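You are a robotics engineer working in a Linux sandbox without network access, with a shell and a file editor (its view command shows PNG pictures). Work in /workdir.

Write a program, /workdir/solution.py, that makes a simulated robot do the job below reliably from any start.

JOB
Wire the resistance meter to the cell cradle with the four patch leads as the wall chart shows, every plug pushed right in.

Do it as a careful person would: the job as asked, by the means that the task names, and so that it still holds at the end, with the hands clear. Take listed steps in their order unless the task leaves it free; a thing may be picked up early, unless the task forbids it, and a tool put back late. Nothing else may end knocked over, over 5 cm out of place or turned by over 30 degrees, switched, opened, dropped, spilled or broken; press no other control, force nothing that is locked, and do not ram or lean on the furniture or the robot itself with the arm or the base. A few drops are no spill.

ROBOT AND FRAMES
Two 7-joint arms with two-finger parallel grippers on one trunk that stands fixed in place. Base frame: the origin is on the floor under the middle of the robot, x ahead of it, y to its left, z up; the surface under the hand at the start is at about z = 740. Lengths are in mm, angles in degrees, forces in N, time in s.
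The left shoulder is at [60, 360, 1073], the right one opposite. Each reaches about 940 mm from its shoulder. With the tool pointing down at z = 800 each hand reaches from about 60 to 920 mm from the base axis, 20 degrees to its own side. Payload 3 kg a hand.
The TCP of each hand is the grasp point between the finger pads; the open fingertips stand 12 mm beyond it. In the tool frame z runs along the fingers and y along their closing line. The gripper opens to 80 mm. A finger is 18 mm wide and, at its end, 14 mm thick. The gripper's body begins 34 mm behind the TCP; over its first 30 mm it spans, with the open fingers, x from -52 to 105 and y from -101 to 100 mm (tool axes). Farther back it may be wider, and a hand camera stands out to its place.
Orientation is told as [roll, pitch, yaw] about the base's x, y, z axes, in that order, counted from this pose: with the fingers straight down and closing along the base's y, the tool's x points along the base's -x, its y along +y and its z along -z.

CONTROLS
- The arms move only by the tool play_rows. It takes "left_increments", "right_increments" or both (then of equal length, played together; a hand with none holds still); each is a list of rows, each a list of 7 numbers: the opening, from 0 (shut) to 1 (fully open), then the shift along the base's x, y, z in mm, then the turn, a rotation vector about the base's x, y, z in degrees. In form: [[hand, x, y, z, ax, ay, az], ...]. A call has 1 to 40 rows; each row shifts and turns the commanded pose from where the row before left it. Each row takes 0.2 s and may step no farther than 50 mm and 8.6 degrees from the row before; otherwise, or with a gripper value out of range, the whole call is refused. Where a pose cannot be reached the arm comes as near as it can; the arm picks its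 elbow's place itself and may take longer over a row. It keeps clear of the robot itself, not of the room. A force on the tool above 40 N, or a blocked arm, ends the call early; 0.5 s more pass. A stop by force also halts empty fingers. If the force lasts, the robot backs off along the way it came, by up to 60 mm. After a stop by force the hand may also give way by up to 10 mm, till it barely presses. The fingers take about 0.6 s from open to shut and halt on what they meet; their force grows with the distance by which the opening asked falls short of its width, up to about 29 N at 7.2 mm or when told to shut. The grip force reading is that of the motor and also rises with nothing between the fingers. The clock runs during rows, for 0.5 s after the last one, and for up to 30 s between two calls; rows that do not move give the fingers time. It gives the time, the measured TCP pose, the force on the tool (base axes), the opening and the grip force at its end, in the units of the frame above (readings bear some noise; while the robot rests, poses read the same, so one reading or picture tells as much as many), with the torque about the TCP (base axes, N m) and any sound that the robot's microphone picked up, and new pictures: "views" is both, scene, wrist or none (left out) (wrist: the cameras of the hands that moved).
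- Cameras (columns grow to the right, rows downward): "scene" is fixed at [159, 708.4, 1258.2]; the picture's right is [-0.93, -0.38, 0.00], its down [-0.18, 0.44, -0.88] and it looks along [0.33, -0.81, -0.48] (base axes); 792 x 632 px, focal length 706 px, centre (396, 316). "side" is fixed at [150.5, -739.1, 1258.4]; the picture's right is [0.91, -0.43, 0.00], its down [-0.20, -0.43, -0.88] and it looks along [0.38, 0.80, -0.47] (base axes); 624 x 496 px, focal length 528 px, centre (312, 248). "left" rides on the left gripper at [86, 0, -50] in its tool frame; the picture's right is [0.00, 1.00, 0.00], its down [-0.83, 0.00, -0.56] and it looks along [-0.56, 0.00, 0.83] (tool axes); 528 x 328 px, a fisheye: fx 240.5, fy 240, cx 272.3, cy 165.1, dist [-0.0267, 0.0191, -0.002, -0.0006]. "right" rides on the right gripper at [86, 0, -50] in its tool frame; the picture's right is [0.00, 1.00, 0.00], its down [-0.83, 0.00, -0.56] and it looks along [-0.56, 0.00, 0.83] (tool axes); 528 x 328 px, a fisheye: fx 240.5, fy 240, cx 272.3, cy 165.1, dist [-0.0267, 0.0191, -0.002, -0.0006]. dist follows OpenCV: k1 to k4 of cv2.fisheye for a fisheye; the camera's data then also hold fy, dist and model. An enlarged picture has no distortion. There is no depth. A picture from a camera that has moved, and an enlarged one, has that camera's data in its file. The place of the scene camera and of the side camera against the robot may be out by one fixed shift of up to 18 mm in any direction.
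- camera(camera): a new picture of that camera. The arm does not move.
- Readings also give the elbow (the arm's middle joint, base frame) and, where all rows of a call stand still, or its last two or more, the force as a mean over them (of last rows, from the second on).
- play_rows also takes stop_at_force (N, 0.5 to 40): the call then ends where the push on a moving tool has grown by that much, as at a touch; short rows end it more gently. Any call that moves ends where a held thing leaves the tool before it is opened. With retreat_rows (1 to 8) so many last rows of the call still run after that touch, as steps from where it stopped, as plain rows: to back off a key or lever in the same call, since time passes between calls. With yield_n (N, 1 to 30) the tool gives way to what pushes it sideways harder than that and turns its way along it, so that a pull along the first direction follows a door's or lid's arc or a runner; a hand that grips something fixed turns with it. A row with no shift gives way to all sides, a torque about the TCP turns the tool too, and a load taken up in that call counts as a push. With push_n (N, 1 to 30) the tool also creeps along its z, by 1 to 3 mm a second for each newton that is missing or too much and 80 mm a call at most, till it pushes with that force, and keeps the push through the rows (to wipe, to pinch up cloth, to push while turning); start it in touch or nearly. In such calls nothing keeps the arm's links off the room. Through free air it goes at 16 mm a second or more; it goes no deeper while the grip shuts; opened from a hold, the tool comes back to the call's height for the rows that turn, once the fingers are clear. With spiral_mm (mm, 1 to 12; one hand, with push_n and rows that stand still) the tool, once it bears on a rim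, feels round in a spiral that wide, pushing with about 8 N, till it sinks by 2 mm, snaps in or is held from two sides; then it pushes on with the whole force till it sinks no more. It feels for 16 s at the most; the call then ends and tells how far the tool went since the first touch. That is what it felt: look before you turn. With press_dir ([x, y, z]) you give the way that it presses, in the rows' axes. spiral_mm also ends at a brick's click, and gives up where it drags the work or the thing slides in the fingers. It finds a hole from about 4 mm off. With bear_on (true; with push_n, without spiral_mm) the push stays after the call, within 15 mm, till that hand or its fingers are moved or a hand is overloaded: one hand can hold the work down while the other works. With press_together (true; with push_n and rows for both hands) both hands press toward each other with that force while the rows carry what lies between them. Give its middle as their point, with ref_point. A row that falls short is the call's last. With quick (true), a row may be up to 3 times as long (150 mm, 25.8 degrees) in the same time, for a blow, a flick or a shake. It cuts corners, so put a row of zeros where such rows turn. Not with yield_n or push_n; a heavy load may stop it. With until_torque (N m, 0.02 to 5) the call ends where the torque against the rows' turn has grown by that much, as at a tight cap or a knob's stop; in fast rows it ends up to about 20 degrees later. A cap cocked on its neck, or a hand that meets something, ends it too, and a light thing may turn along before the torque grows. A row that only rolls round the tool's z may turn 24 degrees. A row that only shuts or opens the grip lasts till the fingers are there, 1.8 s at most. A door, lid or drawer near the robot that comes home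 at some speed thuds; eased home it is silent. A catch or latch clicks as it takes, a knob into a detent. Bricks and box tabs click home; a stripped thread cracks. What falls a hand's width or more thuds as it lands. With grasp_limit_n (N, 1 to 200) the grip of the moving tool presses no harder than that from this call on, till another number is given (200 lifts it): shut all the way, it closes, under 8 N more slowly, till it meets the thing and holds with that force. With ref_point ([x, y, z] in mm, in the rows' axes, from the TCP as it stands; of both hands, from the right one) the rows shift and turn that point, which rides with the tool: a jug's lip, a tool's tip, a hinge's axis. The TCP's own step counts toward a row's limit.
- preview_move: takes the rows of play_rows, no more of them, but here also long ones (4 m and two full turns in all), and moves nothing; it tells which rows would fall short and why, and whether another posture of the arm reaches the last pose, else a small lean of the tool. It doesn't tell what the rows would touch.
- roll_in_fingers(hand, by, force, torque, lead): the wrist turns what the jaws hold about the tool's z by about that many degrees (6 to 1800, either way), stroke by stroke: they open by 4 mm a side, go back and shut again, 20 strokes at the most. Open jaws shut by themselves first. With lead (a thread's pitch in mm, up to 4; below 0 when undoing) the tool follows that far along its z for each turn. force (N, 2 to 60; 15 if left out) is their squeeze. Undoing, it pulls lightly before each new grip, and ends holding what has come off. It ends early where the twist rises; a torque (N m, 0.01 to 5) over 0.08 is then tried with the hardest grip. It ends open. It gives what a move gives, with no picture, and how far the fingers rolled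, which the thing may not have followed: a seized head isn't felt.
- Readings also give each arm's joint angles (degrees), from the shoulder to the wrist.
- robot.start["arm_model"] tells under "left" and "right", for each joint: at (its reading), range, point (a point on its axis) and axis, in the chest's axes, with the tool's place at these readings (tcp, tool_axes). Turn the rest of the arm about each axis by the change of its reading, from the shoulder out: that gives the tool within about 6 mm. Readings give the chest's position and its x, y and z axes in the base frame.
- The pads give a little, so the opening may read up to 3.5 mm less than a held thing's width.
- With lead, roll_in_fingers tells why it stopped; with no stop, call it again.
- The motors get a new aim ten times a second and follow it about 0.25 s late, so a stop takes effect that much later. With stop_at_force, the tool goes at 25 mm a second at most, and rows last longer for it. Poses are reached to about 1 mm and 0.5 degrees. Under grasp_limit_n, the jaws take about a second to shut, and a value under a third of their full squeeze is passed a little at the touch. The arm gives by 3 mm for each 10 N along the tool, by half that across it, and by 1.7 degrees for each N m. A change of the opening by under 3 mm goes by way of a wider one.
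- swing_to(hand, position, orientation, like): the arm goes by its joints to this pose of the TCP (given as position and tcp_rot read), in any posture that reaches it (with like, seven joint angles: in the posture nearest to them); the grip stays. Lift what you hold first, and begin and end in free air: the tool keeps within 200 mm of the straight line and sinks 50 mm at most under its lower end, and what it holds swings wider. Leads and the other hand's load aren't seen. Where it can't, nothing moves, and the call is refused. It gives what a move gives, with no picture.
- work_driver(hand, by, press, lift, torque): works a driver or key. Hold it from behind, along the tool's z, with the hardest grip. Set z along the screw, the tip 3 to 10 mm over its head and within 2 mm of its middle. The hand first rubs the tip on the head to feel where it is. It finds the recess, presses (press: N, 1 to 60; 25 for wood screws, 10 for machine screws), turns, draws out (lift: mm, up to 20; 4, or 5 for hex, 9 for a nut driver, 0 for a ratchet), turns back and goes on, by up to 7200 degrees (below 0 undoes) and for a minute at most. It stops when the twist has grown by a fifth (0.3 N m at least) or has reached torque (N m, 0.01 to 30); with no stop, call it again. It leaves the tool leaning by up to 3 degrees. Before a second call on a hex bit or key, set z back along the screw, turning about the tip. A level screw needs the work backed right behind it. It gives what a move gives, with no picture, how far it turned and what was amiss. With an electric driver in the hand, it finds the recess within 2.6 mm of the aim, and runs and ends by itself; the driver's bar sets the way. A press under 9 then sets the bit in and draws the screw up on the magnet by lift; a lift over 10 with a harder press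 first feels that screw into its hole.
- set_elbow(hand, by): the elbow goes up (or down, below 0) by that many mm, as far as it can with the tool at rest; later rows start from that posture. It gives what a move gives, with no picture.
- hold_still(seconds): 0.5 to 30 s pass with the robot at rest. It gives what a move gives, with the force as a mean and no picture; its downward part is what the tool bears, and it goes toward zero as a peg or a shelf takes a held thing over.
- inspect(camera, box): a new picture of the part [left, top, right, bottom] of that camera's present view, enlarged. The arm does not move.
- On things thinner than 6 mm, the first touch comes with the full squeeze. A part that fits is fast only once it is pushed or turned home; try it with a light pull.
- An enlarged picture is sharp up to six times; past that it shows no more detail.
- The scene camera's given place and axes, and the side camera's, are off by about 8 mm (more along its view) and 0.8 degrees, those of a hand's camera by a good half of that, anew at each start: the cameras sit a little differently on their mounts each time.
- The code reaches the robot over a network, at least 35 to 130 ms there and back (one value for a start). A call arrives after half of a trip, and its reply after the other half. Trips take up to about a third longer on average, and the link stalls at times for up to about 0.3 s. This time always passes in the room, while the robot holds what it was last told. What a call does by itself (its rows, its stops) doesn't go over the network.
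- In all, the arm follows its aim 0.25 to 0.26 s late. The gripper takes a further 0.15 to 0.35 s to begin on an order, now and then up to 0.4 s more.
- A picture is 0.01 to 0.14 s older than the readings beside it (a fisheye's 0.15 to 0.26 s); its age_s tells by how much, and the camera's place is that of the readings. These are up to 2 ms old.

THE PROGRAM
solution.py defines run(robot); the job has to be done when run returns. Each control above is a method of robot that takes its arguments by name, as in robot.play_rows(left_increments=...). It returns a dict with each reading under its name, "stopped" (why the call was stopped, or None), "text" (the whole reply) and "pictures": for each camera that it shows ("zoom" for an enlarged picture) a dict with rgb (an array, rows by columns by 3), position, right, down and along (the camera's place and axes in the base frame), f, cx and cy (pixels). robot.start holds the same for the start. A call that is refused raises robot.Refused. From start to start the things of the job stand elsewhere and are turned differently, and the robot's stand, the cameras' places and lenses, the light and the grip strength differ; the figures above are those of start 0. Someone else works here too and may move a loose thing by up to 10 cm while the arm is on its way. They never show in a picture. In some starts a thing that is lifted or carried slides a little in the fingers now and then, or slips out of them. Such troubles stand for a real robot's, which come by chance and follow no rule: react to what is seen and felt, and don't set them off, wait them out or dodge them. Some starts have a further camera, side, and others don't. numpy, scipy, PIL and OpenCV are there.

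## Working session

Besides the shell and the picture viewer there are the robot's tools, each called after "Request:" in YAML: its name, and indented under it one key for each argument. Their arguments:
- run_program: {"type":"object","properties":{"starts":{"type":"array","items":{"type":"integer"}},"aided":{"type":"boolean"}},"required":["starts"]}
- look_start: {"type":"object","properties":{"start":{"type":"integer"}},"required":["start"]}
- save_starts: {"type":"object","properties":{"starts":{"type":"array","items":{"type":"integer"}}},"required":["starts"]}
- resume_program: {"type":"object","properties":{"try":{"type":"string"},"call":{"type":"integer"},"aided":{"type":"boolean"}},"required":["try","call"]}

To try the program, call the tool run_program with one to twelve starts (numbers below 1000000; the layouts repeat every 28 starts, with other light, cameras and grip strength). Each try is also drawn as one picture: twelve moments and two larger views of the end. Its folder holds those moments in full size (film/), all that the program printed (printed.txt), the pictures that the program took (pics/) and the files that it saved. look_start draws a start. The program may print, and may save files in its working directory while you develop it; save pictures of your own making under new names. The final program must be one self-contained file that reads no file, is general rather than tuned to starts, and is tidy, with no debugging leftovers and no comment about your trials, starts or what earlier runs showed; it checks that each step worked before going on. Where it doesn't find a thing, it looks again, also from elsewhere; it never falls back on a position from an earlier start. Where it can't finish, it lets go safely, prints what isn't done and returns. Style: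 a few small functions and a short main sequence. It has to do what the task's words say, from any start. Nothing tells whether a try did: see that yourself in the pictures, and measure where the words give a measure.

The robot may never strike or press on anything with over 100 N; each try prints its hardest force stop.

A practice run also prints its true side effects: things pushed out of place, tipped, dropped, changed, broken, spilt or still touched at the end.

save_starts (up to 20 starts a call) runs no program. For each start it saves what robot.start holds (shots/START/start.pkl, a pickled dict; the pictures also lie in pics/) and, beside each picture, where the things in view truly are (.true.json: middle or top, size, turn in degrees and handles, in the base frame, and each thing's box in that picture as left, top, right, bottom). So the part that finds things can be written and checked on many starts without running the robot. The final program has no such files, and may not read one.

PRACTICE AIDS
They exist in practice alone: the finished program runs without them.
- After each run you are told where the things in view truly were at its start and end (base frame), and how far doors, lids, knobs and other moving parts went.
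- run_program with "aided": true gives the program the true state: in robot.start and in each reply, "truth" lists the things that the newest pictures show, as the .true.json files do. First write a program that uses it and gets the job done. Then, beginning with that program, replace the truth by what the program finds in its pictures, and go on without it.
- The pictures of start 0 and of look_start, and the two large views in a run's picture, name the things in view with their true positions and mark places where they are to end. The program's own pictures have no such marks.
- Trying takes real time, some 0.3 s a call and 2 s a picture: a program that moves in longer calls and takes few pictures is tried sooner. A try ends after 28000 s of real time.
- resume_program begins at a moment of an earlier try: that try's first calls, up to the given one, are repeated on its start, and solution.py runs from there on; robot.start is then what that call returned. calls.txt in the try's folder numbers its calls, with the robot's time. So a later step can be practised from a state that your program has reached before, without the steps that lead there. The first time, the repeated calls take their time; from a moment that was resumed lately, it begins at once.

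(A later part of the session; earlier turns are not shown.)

View /tmp/mont0.png

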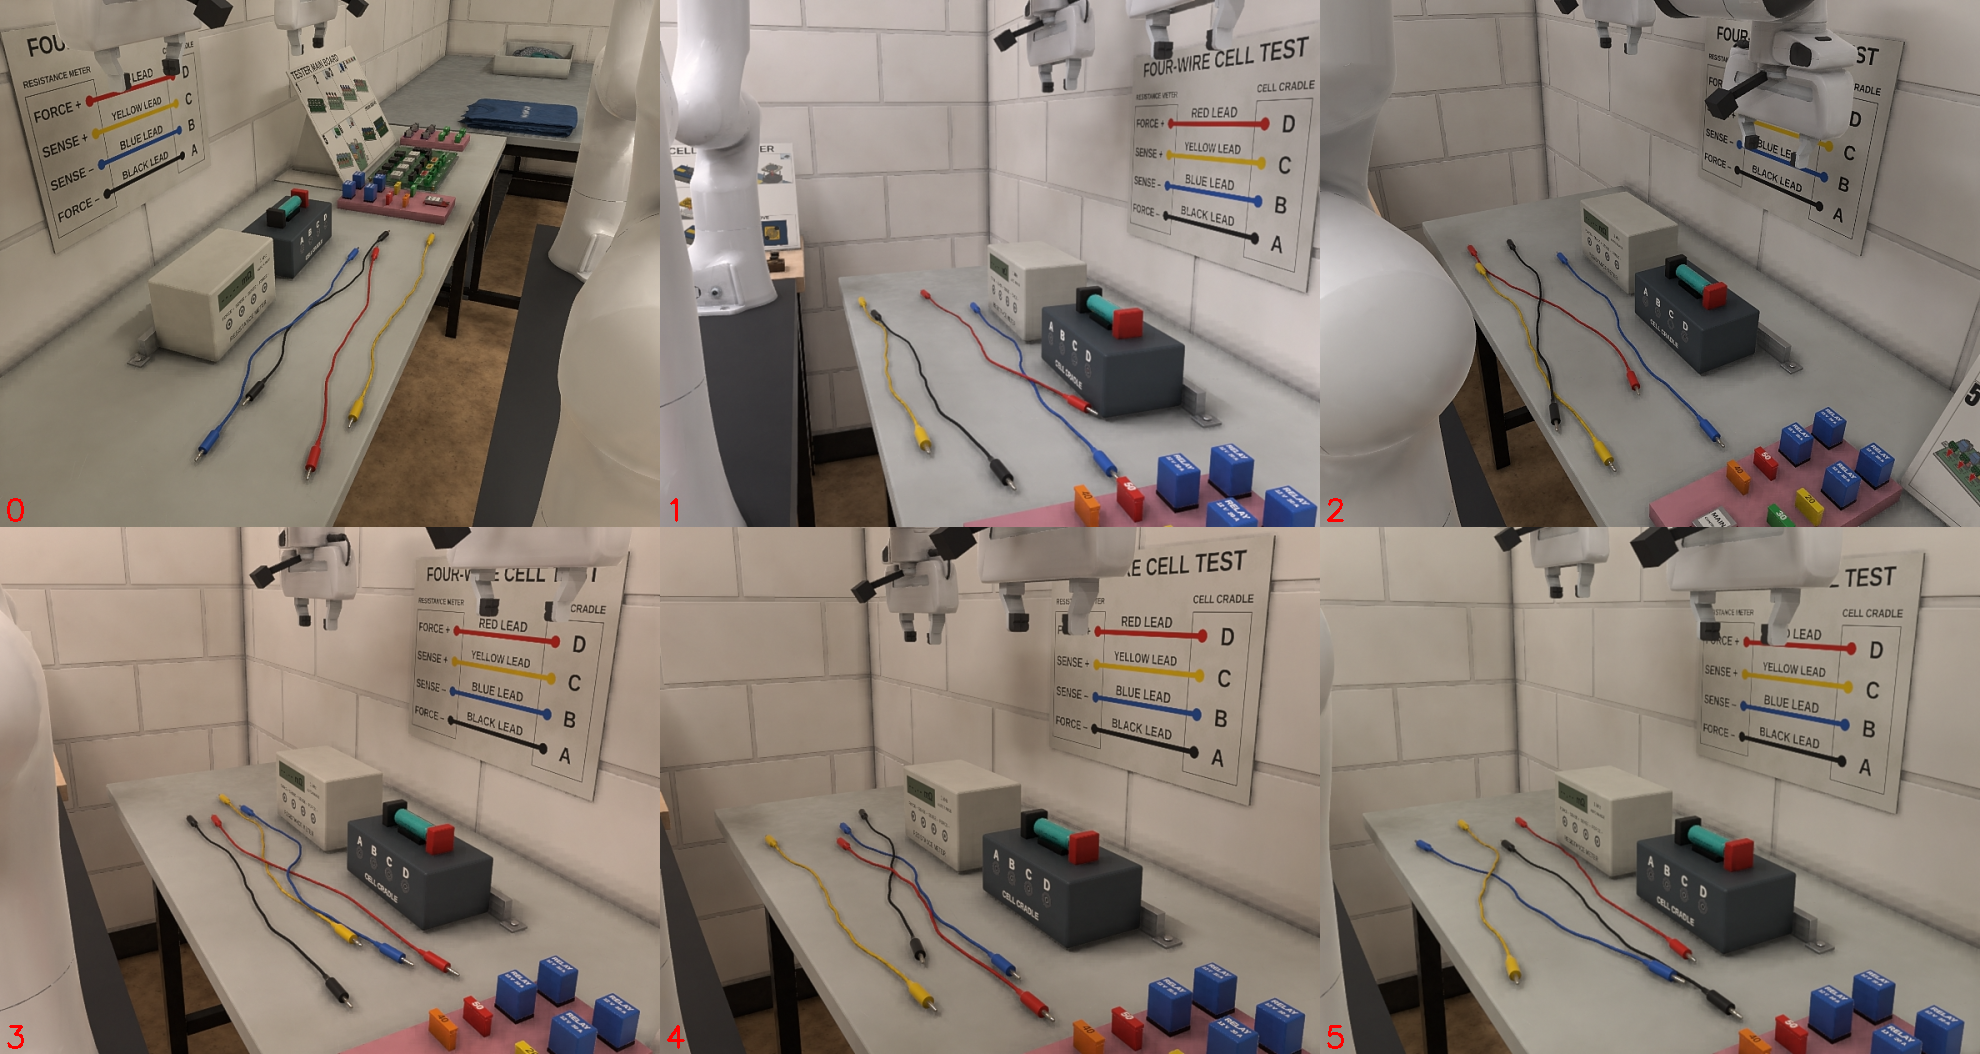

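View /tmp/mont1.png

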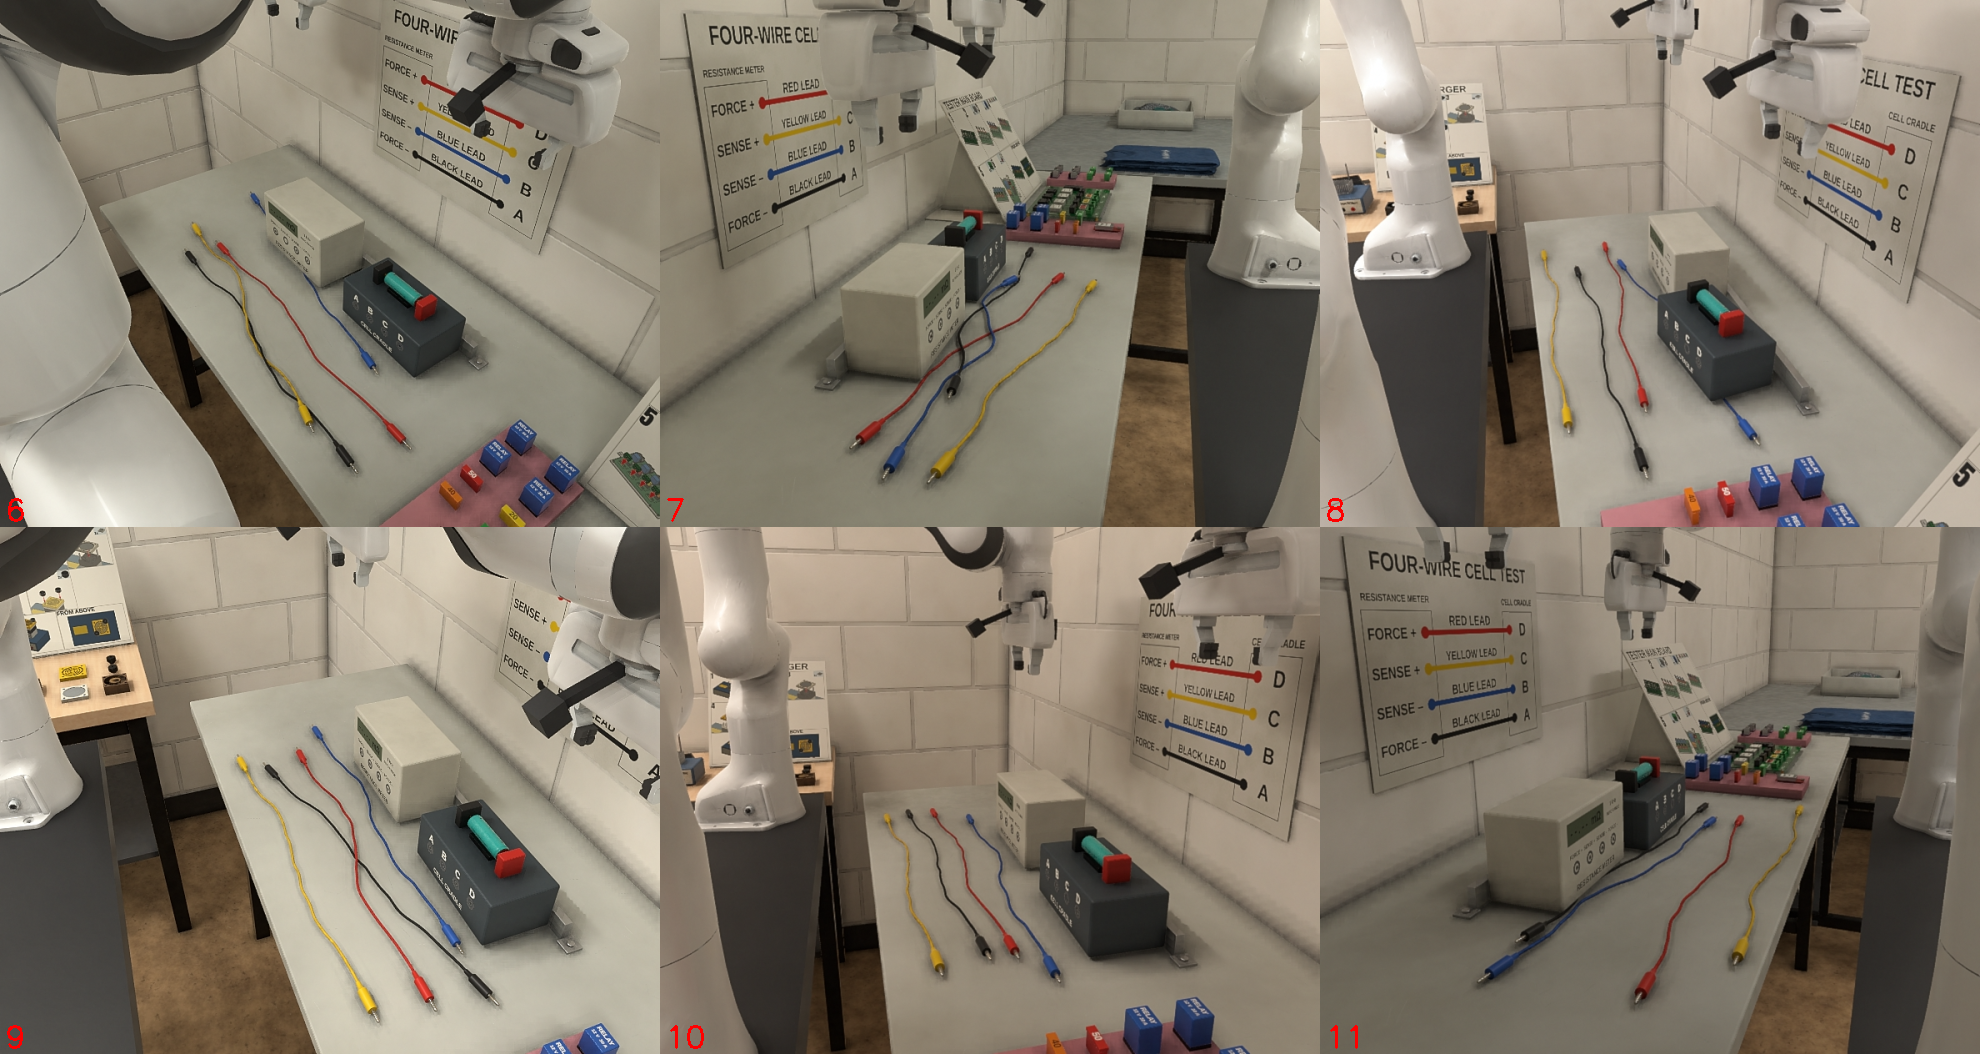

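View /tmp/mont2.png

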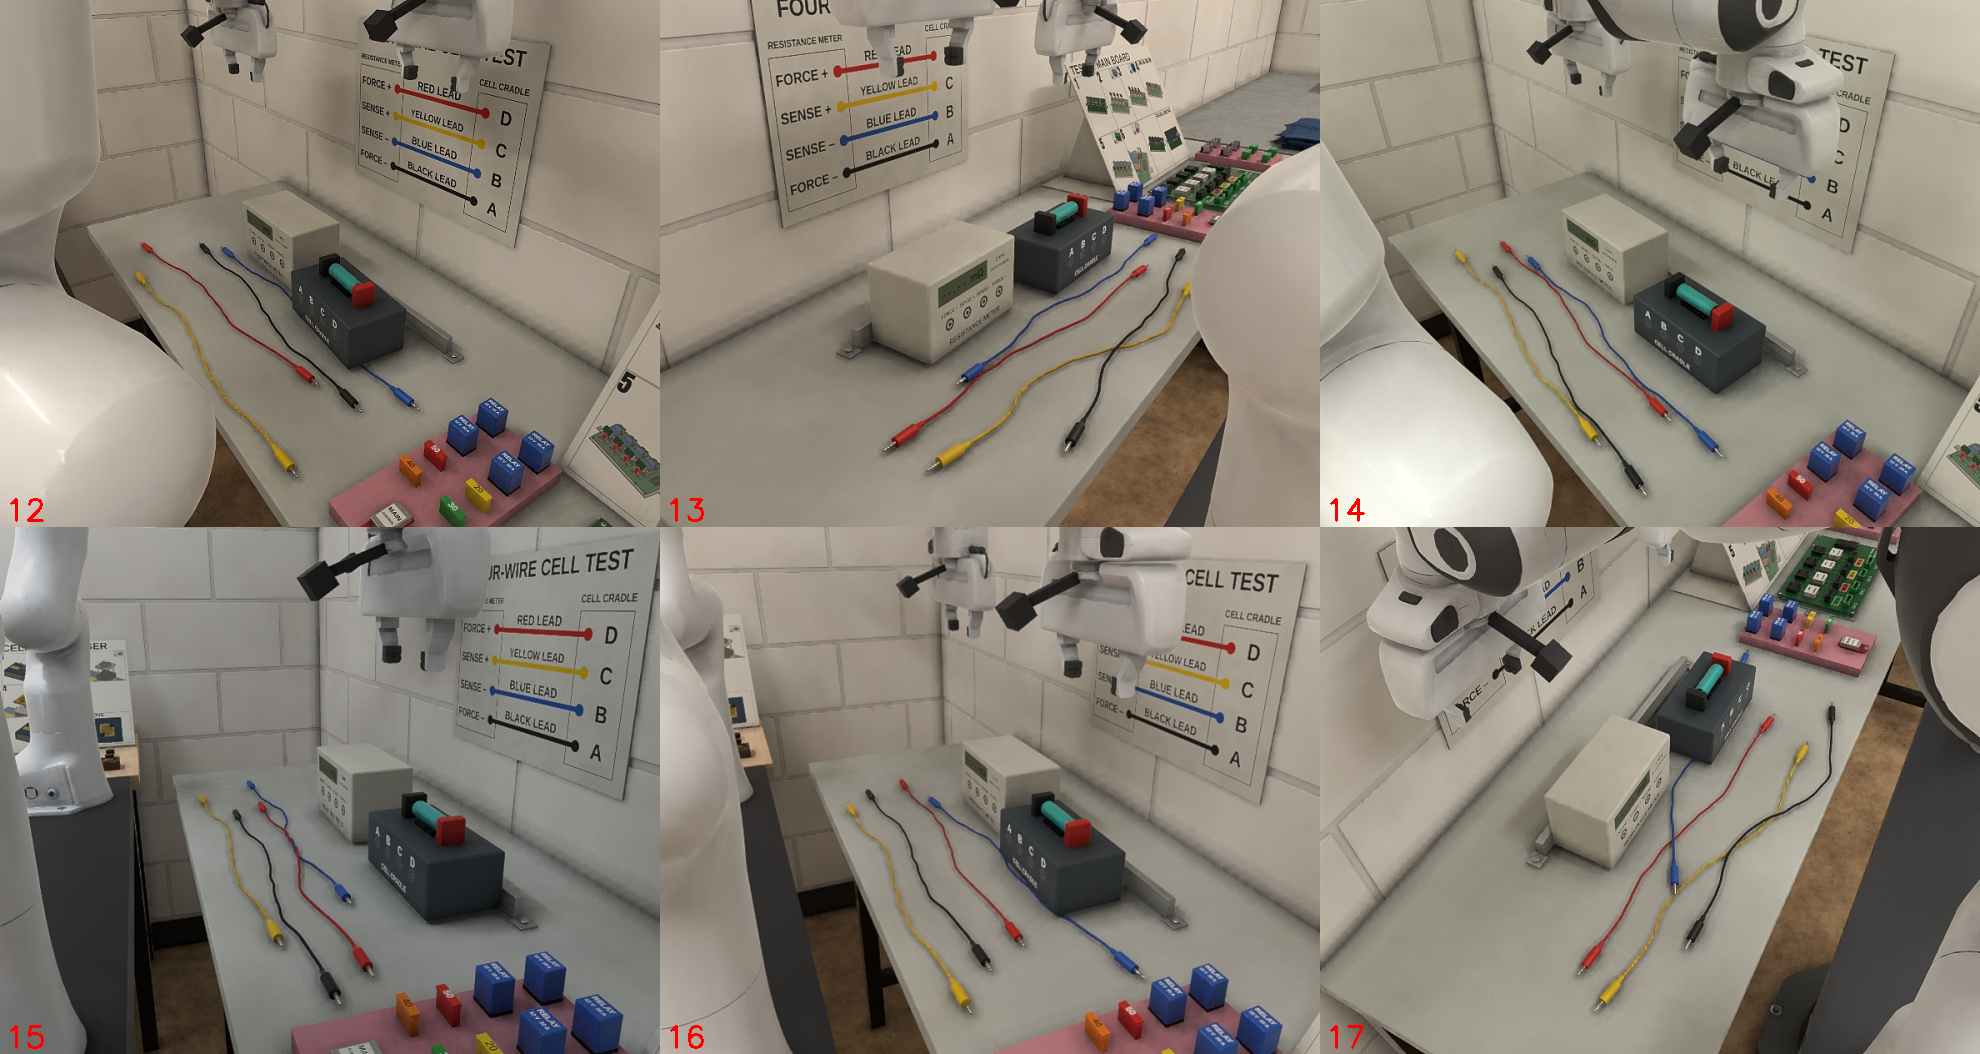

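View /tmp/mont3.png

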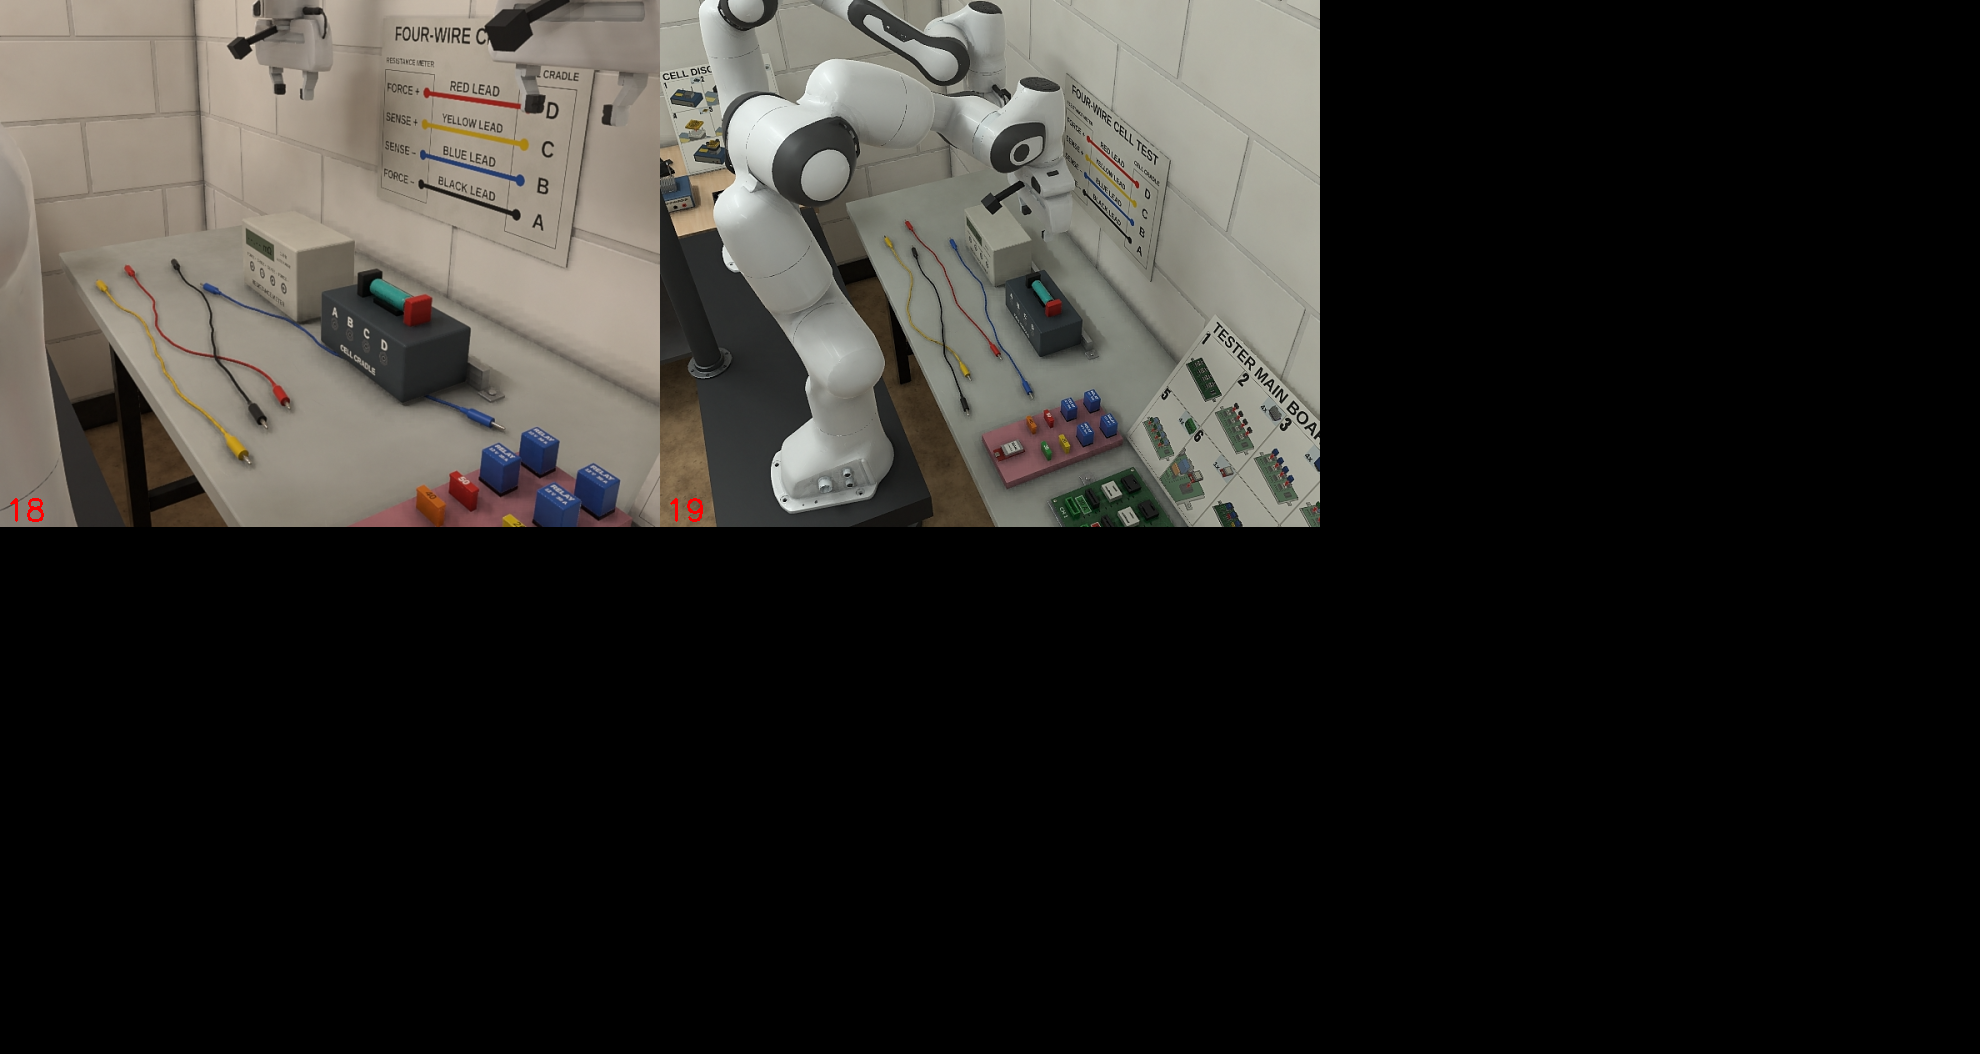

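Request:
look_start:
  start: 8

```text
t: 0.0
left_position: [547.2, 303.2, 1138.7]
left_tcp_rot: [0.0, 0.0, 0.0]
left_wrist_force: [-0.1, 0.3, 1.3]
left_torque: [-0.02, 0.01, 0.02]
left_finger_gap: 80.2
left_finger_force: 0.1
left_joint angles: [2.0, -12.3, 4.3, 122.2, 1.0, 70.0, 5.9]
left_elbow: [73.2, 355.2, 1401.5]
right_position: [566.7, -166.9, 1089.2]
right_tcp_rot: [0.0, 0.0, 0.0]
right_wrist_force: [0.0, 0.5, -0.3]
right_torque: [-0.04, 0.0, 0.0]
right_finger_gap: 80.0
right_finger_force: 0.1
right_joint angles: [13.2, -1.7, 7.6, 117.8, 0.2, 63.9, 20.7]
right_elbow: [128.6, -334.3, 1392.7]
chest position: [-0.1, 0.2, 1073.2]
chest axes: [[1.0, 0.0, 0.0], [0.0, 1.0, 0.0], [0.0, 0.0, 1.0]]
pictures: runs/002_start8/pics/000_scene.png, runs/002_start8/pics/000_right.png, runs/002_start8/pics/000_left.png, runs/002_start8/pics/000_side.png
```

View /workdir/runs/002_start8/pics/000_scene.png

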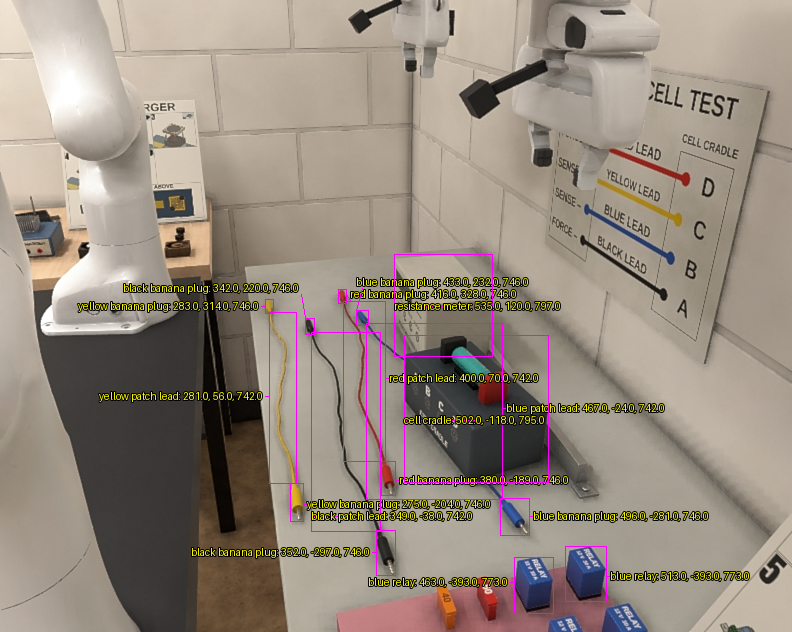

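```bash
cd /workdir; python3 -c "
import pickle,numpy as np
for i in range(20):
    s=pickle.load(open(f'shots/{i}/start.pkl','rb'))
    P=s['pictures']
    print(i,P['side']['position'],P['side']['f'],P['side']['rgb'].shape,P['left']['cx'],P['left']['dist'],np.round(P['left']['position']-s['left_position'],1),np.round(P['right']['position']-s['right_position'],1),P['left']['along'],P['right']['along'], s['left_wrist_force'])
print(s.keys())
"; cat shots/8/pics/000_left.true.json
```

```text
0 [ 150.5 -739.1 1258.4] 528.0 (496, 624, 3) 272.3 [-0.0267  0.0191 -0.002  -0.0006] [-85.7  -1.3  50.6] [-86.    0.4  50.4] [ 5.631e-01  6.000e-04 -8.265e-01] [ 5.633e-01  4.000e-04 -8.263e-01] [0.5, 0.5, -0.3]
1 [    5.3 -1555.   1189.9] 681.4 (496, 624, 3) 272.3 [-0.0267  0.0191 -0.002  -0.0006] [-85.8  -1.1  48.9] [-85.8  -0.1  50.1] [ 5.624e-01 -5.000e-04 -8.268e-01] [ 5.621e-01 -1.000e-04 -8.271e-01] [-0.8, -1.0, -0.7]
2 [ 119.6  767.3 1150.2] 548.8 (496, 624, 3) 272.3 [-0.0267  0.0191 -0.002  -0.0006] [-85.4  -0.6  50.6] [-86.1   0.4  50.7] [ 0.562   0.001  -0.8272] [ 0.562   0.0011 -0.8272] [0.2, 1.0, -0.4]
3 [  97.3  721.7 1142.4] 619.5 (496, 624, 3) 272.3 [-0.0267  0.0191 -0.002  -0.0006] [-82.3   0.1  46.5] [-86.4   0.4  50.6] [ 0.5615  0.0011 -0.8275] [ 0.5617  0.001  -0.8274] [0.5, 0.4, 0.4]
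4 [ -172.9 -1481.9  1208.2] 681.4 (496, 624, 3) 272.3 [-0.0267  0.0191 -0.002  -0.0006] [-85.9   0.9  50.4] [-86.4  -0.1  50.3] [ 0.5616 -0.0014 -0.8274] [ 0.5617 -0.0015 -0.8273] [-0.1, -0.1, -0.7]
5 [ 110.5  754.7 1091.9] 593.5 (496, 624, 3) 272.3 [-0.0267  0.0191 -0.002  -0.0006] [-85.6   0.9  50.2] [-86.9   0.1  50.4] [ 0.5626  0.0011 -0.8267] [ 0.5626  0.0011 -0.8267] [0.2, 0.8, -0.4]
6 [ 247.8  790.7 1153.4] 578.8 (496, 624, 3) 272.3 [-0.0267  0.0191 -0.002  -0.0006] [-85.3   0.2  50.6] [-86.4   0.1  50.4] [ 0.5621  0.001  -0.8271] [ 5.622e-01  8.000e-04 -8.270e-01] [-0.8, -0.1, -0.1]
7 [  216.4 -1126.6  1335.3] 681.4 (496, 624, 3) 272.3 [-0.0267  0.0191 -0.002  -0.0006] [-87.   -0.7  50.3] [-85.8  -0.2  50.3] [ 5.623e-01  3.000e-04 -8.270e-01] [ 5.623e-01  6.000e-04 -8.270e-01] [-0.7, 0.1, -0.3]
8 [ -53.6  705.5 1059.9] 586.4 (496, 624, 3) 272.3 [-0.0267  0.0191 -0.002  -0.0006] [-85.5   0.6  50.3] [-86.5   0.2  50.3] [ 0.5621 -0.0013 -0.8271] [ 0.5619 -0.0013 -0.8272] [-0.1, 0.3, 1.3]
9 [  48.4  720.4 1222.7] 600.2 (496, 624, 3) 272.3 [-0.0267  0.0191 -0.002  -0.0006] [-87.1  -0.6  50.4] [-85.9  -0.3  50.5] [ 5.625e-01  2.000e-04 -8.269e-01] [ 5.623e-01  1.000e-04 -8.269e-01] [-0.3, 0.2, -0.1]
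10 [ 241.9  814.9 1130.3] 594.2 (496, 624, 3) 272.3 [-0.0267  0.0191 -0.002  -0.0006] [-85.2  -0.9  50. ] [-86.1   0.3  50.4] [ 0.5625 -0.0017 -0.8268] [ 0.5626 -0.0019 -0.8268] [0.2, 0.4, 0.8]
11 [  21.6 -758.9 1080.2] 594.1 (496, 624, 3) 272.3 [-0.0267  0.0191 -0.002  -0.0006] [-86.4  -0.8  50.4] [-85.7   0.1  50.6] [ 5.623e-01  3.000e-04 -8.270e-01] [ 5.621e-01 -1.000e-04 -8.270e-01] [0.0, -0.2, -0.7]
12 [ 118.8  639.  1505.4] 613.3 (496, 624, 3) 272.3 [-0.0267  0.0191 -0.002  -0.0006] [-86.1   1.1  50.4] [-86.5   0.   50.3] [ 5.622e-01 -8.000e-04 -8.270e-01] [ 0.5619 -0.0009 -0.8273] [-0.3, 0.9, -0.3]
13 [ 157.4 -746.2 1203.8] 561.3 (496, 624, 3) 272.3 [-0.0267  0.0191 -0.002  -0.0006] [-85.4  -0.7  50.4] [-86.3   0.2  50.5] [ 5.612e-01  1.000e-04 -8.276e-01] [ 5.612e-01  1.000e-04 -8.277e-01] [-0.9, -0.6, 0.0]
14 [  52.4  692.6 1270. ] 544.0 (496, 624, 3) 272.3 [-0.0267  0.0191 -0.002  -0.0006] [-87.    0.6  50.5] [-86.2  -0.6  50.6] [ 0.5627  0.0014 -0.8266] [ 0.5628  0.0015 -0.8267] [0.0, 0.7, 0.2]
15 [ 291.6  816.2 1089. ] 564.2 (496, 624, 3) 272.3 [-0.0267  0.0191 -0.002  -0.0006] [-87.5   0.9  50.1] [-86.3  -0.5  50.4] [ 5.628e-01  5.000e-04 -8.266e-01] [ 0.5626  0.0009 -0.8267] [0.1, 0.2, 0.0]
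16 [ -130.3 -1454.9  1419. ] 681.4 (496, 624, 3) 272.3 [-0.0267  0.0191 -0.002  -0.0006] [-86.9   1.   50.5] [-86.3   0.1  50.6] [ 5.626e-01  2.000e-04 -8.267e-01] [ 5.623e-01  3.000e-04 -8.268e-01] [0.0, 0.4, 0.1]
17 [  -41.8 -1069.6  1168.9] 681.4 (496, 624, 3) 272.3 [-0.0267  0.0191 -0.002  -0.0006] [-86.6   0.9  50.4] [-86.2   0.   50.5] [ 5.616e-01  4.000e-04 -8.274e-01] [ 5.620e-01  2.000e-04 -8.272e-01] [-0.1, 0.3, 0.2]
18 [ 103.7  748.9 1159.8] 566.4 (496, 624, 3) 272.3 [-0.0267  0.0191 -0.002  -0.0006] [-85.    0.2  50.5] [-86.6   0.3  50.2] [ 0.5619  0.002  -0.8272] [ 0.5618  0.0024 -0.8273] [-0.9, 0.8, -0.3]
19 [ 245.8 -818.5 1162.2] 523.6 (496, 624, 3) 272.3 [-0.0267  0.0191 -0.002  -0.0006] [-85.8   0.7  50.4] [-86.4  -0.2  50.2] [ 5.626e-01  8.000e-04 -8.267e-01] [ 0.5628  0.0012 -0.8266] [0.0, 1.1, 0.5]
dict_keys(['stopped', 'text', 't', 'left_position', 'left_tcp_rot', 'left_wrist_force', 'left_torque', 'left_finger_gap', 'left_finger_force', 'left_joint angles', 'left_elbow', 'right_position', 'right_tcp_rot', 'right_wrist_force', 'right_torque', 'right_finger_gap', 'right_finger_force', 'right_joint angles', 'right_elbow', 'chest position', 'chest axes', 'pictures', 'arm_model'])
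{"time_s": 0.0, "things": [{"name": "red patch lead", "centre": [400.0, 70.0, 742.0], "corners": [[382.0, -162.0, 746.0], [382.0, -162.0, 746.0], [414.0, 301.0, 746.0], [414.0, 301.0, 746.0]], "top_z": 746.0, "box": [57, -22, 268, 45]}, {"name": "red banana plug", "centre": [416.0, 328.0, 746.0], "size": [12.0, 12.0, 54.0], "yaw": -4.0, "tilt": 90, "foot_top_z": [738.0, 753.0], "box": [268, -5, 300, 3]}, {"name": "red banana plug", "centre": [380.0, -189.0, 746.0], "size": [12.0, 12.0, 54.0], "yaw": -4.0, "tilt": 90, "foot_top_z": [738.0, 753.0], "box": [48, 19, 67, 34]}, {"name": "yellow patch lead", "centre": [281.0, 56.0, 742.0], "corners": [[275.0, -177.0, 746.0], [275.0, -177.0, 746.0], [283.0, 287.0, 746.0], [283.0, 287.0, 746.0]], "top_z": 746.0, "box": [49, -76, 261, -1]}, {"name": "yellow banana plug", "centre": [283.0, 314.0, 746.0], "size": [12.0, 12.0, 54.0], "yaw": -1.0, "tilt": 90, "foot_top_z": [738.0, 753.0], "box": [260, -70, 293, -64]}, {"name": "yellow banana plug", "centre": [275.0, -204.0, 746.0], "size": [12.0, 12.0, 54.0], "yaw": -1.0, "tilt": 90, "foot_top_z": [738.0, 753.0], "box": [40, -21, 60, -4]}, {"name": "blue patch lead", "centre": [467.0, -24.0, 742.0], "corners": [[436.0, 206.0, 746.0], [493.0, -255.0, 745.0], [493.0, -255.0, 745.0], [436.0, 206.0, 746.0]], "top_z": 746.0, "box": [107, 11, 214, 50]}, {"name": "blue banana plug", "centre": [433.0, 232.0, 746.0], "size": [12.0, 12.0, 54.0], "yaw": 7.0, "tilt": 90, "foot_top_z": [738.0, 753.0], "box": [213, 5, 245, 15]}, {"name": "blue banana plug", "centre": [496.0, -281.0, 746.0], "size": [12.0, 12.0, 54.0], "yaw": 14.0, "tilt": 92, "foot_top_z": [738.0, 755.0]}, {"name": "black patch lead", "centre": [349.0, -38.0, 742.0], "corners": [[343.0, 193.0, 746.0], [352.0, -271.0, 746.0], [352.0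, -271.0, 746.0], [343.0, 193.0, 746.0]], "top_z": 746.0, "box": [34, -38, 207, 32]}, {"name": "black banana plug", "centre": [342.0, 220.0, 746.0], "size": [12.0, 12.0, 54.0], "yaw": 1.0, "tilt": 90, "foot_top_z": [738.0, 753.0], "box": [205, -42, 238, -31]}, {"name": "black banana plug", "centre": [352.0, -297.0, 746.0], "size": [12.0, 12.0, 54.0], "yaw": 1.0, "tilt": 90, "foot_top_z": [738.0, 753.0], "box": [25, 22, 39, 35]}, {"name": "cell cradle", "centre": [502.0, -118.0, 795.0], "size": [184.0, 100.0, 110.0], "yaw": -81.0, "tilt": 0, "foot_top_z": [740.0, 851.0], "box": [29, 29, 118, 115]}, {"name": "resistance meter", "centre": [535.0, 120.0, 797.0], "size": [184.0, 100.0, 115.0], "yaw": -90.0, "tilt": 0, "foot_top_z": [740.0, 855.0], "box": [93, 36, 226, 118]}, {"name": "blue relay", "centre": [513.0, -393.0, 773.0], "size": [28.0, 22.0, 42.0], "yaw": -90.0, "tilt": 0, "foot_top_z": [752.0, 794.0], "box": [10, 88, 27, 104]}, {"name": "blue relay", "centre": [463.0, -393.0, 773.0], "size": [28.0, 22.0, 42.0], "yaw": -90.0, "tilt": 0, "foot_top_z": [752.0, 794.0], "box": [10, 70, 23, 86]}]}
```

```bash
mkdir -p /workdir/dev; cd /workdir/dev; cat > base.py <<'E'
import numpy as np, cv2, pickle, time
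from scipy.spatial.transform import Rotation as Rot
R0=np.diag([-1.,1,-1])
def ori(r,p,y): return Rot.from_euler('xyz',[r,p,y],degrees=True).as_matrix()@R0
def eul(R): return Rot.from_matrix(R@R0).as_euler('xyz',degrees=True)
def Rz(a): return Rot.from_euler('z',a,degrees=True).as_matrix()
def Ry(a): return Rot.from_euler('y',a,degrees=True).as_matrix()
class Bot:
    def __init__(s,robot):
        s.r=robot; s.last=robot.start; s.log=[]
        s.grip={h:min(1,s.last[h+'_finger_gap']/80) for h in('left','right')}
    def pose(s,h): return np.array(s.last[h+'_position']),ori(*s.last[h+'_tcp_rot'])
    def rows(s,h,p,R=None,g=None,step=40,astep=8,frm=None):
        p0,Ra=frm or s.pose(h)
        if R is None: R=Ra
        if g is not None: s.grip[h]=g
        d=np.array(p)-p0; w=Rot.from_matrix(R@Ra.T).as_rotvec(degrees=True)
        n=int(max(1,np.ceil(np.linalg.norm(d)/step),np.ceil(np.linalg.norm(w)/astep)))
        return [[s.grip[h],*map(float,d/n),*map(float,w/n)]]*n
    def play(s,h,rows,**k):
        for i in range(0,len(rows),40):
            s.last=s.r.play_rows(**{h+'_increments':rows[i:i+40]},**k)
            if s.last['stopped']: print('STOP',s.last['stopped']); break
        return s.last
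    def move(s,h,p,R=None,g=None,step=40,astep=8,**k):
        return s.play(h,s.rows(h,p,R,g,step,astep),**k)
    def show(s,h,tag=''):
        l=s.last; print(tag,'t',l['t'],h,l[h+'_position'],l[h+'_tcp_rot'],'F',l[h+'_wrist_force'],'T',l[h+'_torque'],'gap',l[h+'_finger_gap'],l[h+'_finger_force'],'q',l[h+'_joint angles'])
    def cam(s,c,tag=''):
        r=s.r.camera(camera=c); s.log.append((tag,c,r,s.last)); return r
    def zoom(s,c,box,tag=''):
        r=s.r.inspect(camera=c,box=[int(b) for b in box]); s.log.append((tag,c,r,s.last)); return r
    def save(s,name='log.pkl'): pickle.dump(s.log,open(name,'wb'))
def thing(t,name): return [x for x in t if x['name']==name]
E
cat > e1.py <<'E'
def run(robot):
    b=Bot(robot)
    print(robot.start.keys()); print(robot.start.get('truth'))
    t0=time.time()
    b.move('right',[420,-300,1000]); b.show('right'); print(b.last['text'])
    b.move('left',[400,100,1000]); b.show('left')
    r=b.cam('left','top'); print(r.keys(), r['text'])
    b.move('left',[440,70,880],ori(0,-20,0)); b.show('left')
    r=b.cam('left','meter')
    r=b.zoom('left',[172,60,372,190],'meterz'); print(r['text'],{k:(v if k!='rgb' else v.shape) for k,v in r['pictures']['zoom'].items()})
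    r=b.zoom('left',[228,100,316,155],'meterz'); print(r['text'],{k:(v if k!='rgb' else v.shape) for k,v in r['pictures']['zoom'].items()})
    r=b.zoom('left',[0,0,528,328],'meterz'); print(r['text'],{k:(v if k!='rgb' else v.shape) for k,v in r['pictures']['zoom'].items()})
    b.move('left',[400,200,950],ori(0,0,0)); b.show('left')
    b.move('right',[440,-180,880],ori(0,-20,0)); b.show('right')
    r=b.cam('right','cradle')
    r=b.zoom('right',[172,60,372,190],'cradlez')
    b.move('right',[440,-180,950],ori(0,0,0)); b.show('right')
    b.move('left',[343,276,900],ori(0,0,-80)); b.show('left')
    b.move('left',[343,276,790],Rz(-80)@Ry(30)@R0,g=0.4); b.show('left')
    r=b.cam('left','plug')
    r=b.zoom('left',[172,100,372,300],'plugz')
    b.cam('scene'); b.cam('side')
    r=b.zoom('scene',[200,300,600,620])
    print(time.time()-t0)
    b.save()
E
cat base.py e1.py > ../solution.py
```

```text
(no output)
```

Request:
run_program:
  starts: [0]
  aided: true

```text
start 0: the program ran to its end; ended at 16 s after 20 calls; force stops 0; side effects: none; picture: runs/003_start0/film.png
truly, at the start (base frame, mm): red patch lead middle [390.0, 22.0, 742.0]; red banana plug middle [343.0, 276.0, 746.0], turned 10.0 degrees; red banana plug middle [433.0, -234.0, 746.0], turned 10.0 degrees; yellow patch lead middle [340.0, -73.0, 742.0]; yellow banana plug middle [325.0, 185.0, 746.0], turned 3.0 degrees; yellow banana plug middle [351.0, -332.0, 746.0], turned 3.0 degrees; blue patch lead middle [477.0, 42.0, 744.0]; blue banana plug middle [466.0, 298.0, 746.0], turned 2.0 degrees; blue banana plug middle [470.0, -216.0, 746.0], turned -1.0 degrees; black patch lead middle [456.0, -55.0, 742.0]; black banana plug middle [458.0, 199.0, 746.0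], turned -3.0 degrees; black banana plug middle [440.0, -311.0, 746.0], turned -8.0 degrees; resistance meter middle [585.0, 70.0, 797.0], turned -90.0 degrees; cell cradle middle [585.0, -180.0, 795.0], turned -90.0 degrees; blue relay middle [563.0, -443.0, 773.0], turned -90.0 degrees; blue relay middle [513.0, -443.0, 773.0], turned -90.0 degrees
truly, at the end (base frame, mm): red patch lead middle [390.0, 22.0, 742.0]; red banana plug middle [343.0, 276.0, 746.0], turned 10.0 degrees; red banana plug middle [433.0, -234.0, 746.0], turned 10.0 degrees; yellow patch lead middle [340.0, -73.0, 742.0]; yellow banana plug middle [325.0, 185.0, 746.0], turned 3.0 degrees; yellow banana plug middle [351.0, -332.0, 746.0], turned 3.0 degrees; blue patch lead middle [477.0, 42.0, 744.0]; blue banana plug middle [466.0, 298.0, 746.0], turned 2.0 degrees; blue banana plug middle [470.0, -216.0, 746.0], turned -1.0 degrees; black patch lead middle [456.0, -55.0, 742.0]; black banana plug middle [458.0, 199.0, 746.0], turned -3.0 degrees; black banana plug middle [440.0, -311.0, 746.0], turned -8.0 degrees; cell cradle middle [585.0, -180.0, 795.0], turned -90.0 degrees; resistance meter middle [585.0, 70.0, 797.0], turned -90.0 degrees; orange blade fuse middle [433.0, -443.0, 765.0], turned -90.0 degrees; red blade fuse middle [470.0, -443.0, 765.0], turned -90.0 degrees
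-301.2, 998.3]
right_tcp_rot: [0.0, -0.1, 0.0]
right_wrist_force: [-0.5, -0.9, -0.3]
right_torque: [0.01, -0.01, -0.01]
right_finger_gap: 80.1
right_finger_force: 0.1
right_joint angles: [5.8, -26.8, 3.6, 157.3, 2.1, 49.4, 7.6]
right_elbow: [-6.8, -362.1, 1389.4]
right joints allow a turn about the tool's z of: [160.0, -260.0]
chest position: [0.0, -0.1, 1073.0]
chest axes: [[1.0, 0.0, -0.0001], [0.0, 1.0, 0.0], [0.0001, 0.0, 1.0]]
 t 3.7 left [399.1, 100.2, 1000.1] [0.0, -0.1, 0.1] F [-0.8, 0.4, 1.0] T [0.01, 0.01, 0.0] gap 80.1 0.0 q [21.8, -15.8, 15.7, 146.7, 5.5, 48.6, 33.3]
dict_keys(['stopped', 'text', 'taken', 'truth', 'pictures']) taken
 t 5.2 left [440.3, 67.8, 881.1] [0.1, -19.6, -0.2] F [-0.7, -0.3, -0.2] T [-0.01, -0.04, -0.03] gap 80.1 0.0 q [15.1, 6.8, 19.3, 146.7, -52.3, 16.6, 83.0]
2.29 times; it has an f, cx and cy of its own {'position': array([343.1,  67.3, 899.6]), 'right': array([3.4e-03, 1.0e+00, 7.0e-04]), 'down': array([ 0.5898, -0.0026,  0.8075]), 'along': array([ 0.8075, -0.0024, -0.5898]), 'f': 550.2, 'cx': 264.7, 'cy': 372.3, 'age_s': 0.211, 'rgb': (528, 528, 3)}
5.77 times; it has an f, cx and cy of its own {'position': array([343.4,  67.4, 899.1]), 'right': array([3.1e-03, 1.0e+00, 4.0e-04]), 'down': array([ 0.5899, -0.0022,  0.8074]), 'along': array([ 0.8074, -0.0023, -0.5899]), 'f': 1388.7, 'cx': 265.7, 'cy': 489.1, 'age_s': 0.191, 'rgb': (528, 528, 3)}
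0.51 times; it has an f, cx and cy of its own {'position': array([343.9,  67.4, 898.8]), 'right': array([2.7e-03, 1.0e+00, 4.0e-04]), 'down': array([ 0.5906, -0.0019,  0.807 ]), 'along': array([ 0.807 , -0.002 , -0.5906]), 'f': 123.1, 'cx': 263.8, 'cy': 263.8, 'age_s': 0.194, 'rgb': (528, 528, 3)}
 t 6.9 left [401.1, 200.0, 948.7] [-0.3, -0.5, -0.1] F [0.4, -0.7, -0.8] T [0.04, 0.0, 0.01] gap 80.1 0.0 q [19.3, -18.4, 6.2, 158.8, 3.2, 39.0, 22.6]
 t 8.9 right [439.2, -179.2, 877.8] [-0.1, -20.0, -0.2] F [0.3, -0.5, 0.2] T [0.01, 0.0, -0.01] gap 80.1 0.0 q [-21.4, -0.1, 39.6, 157.5, -60.6, 7.2, 77.8]
 t 11.1 right [440.3, -179.9, 952.1] [0.3, -0.2, 0.1] F [0.0, 1.1, -0.3] T [0.0, -0.03, -0.02] gap 80.1 0.0 q [11.0, -11.3, 14.6, 150.7, 4.8, 40.0, 21.7]
 t 13.9 left [343.0, 278.0, 899.5] [0.1, 0.2, -80.0] F [0.5, 0.2, 0.4] T [-0.02, 0.01, 0.01] gap 80.1 0.1 q [35.1, -27.1, -25.3, 173.9, -21.5, 32.8, -49.3]
 t 15.3 left [342.4, 275.1, 790.5] [0.0, 30.2, -79.8] F [-0.6, -0.4, 1.2] T [-0.02, -0.05, 0.01] gap 31.5 0.1 q [35.4, 9.3, -10.5, 159.4, -40.1, 36.8, -17.3]
13.67117977142334
```

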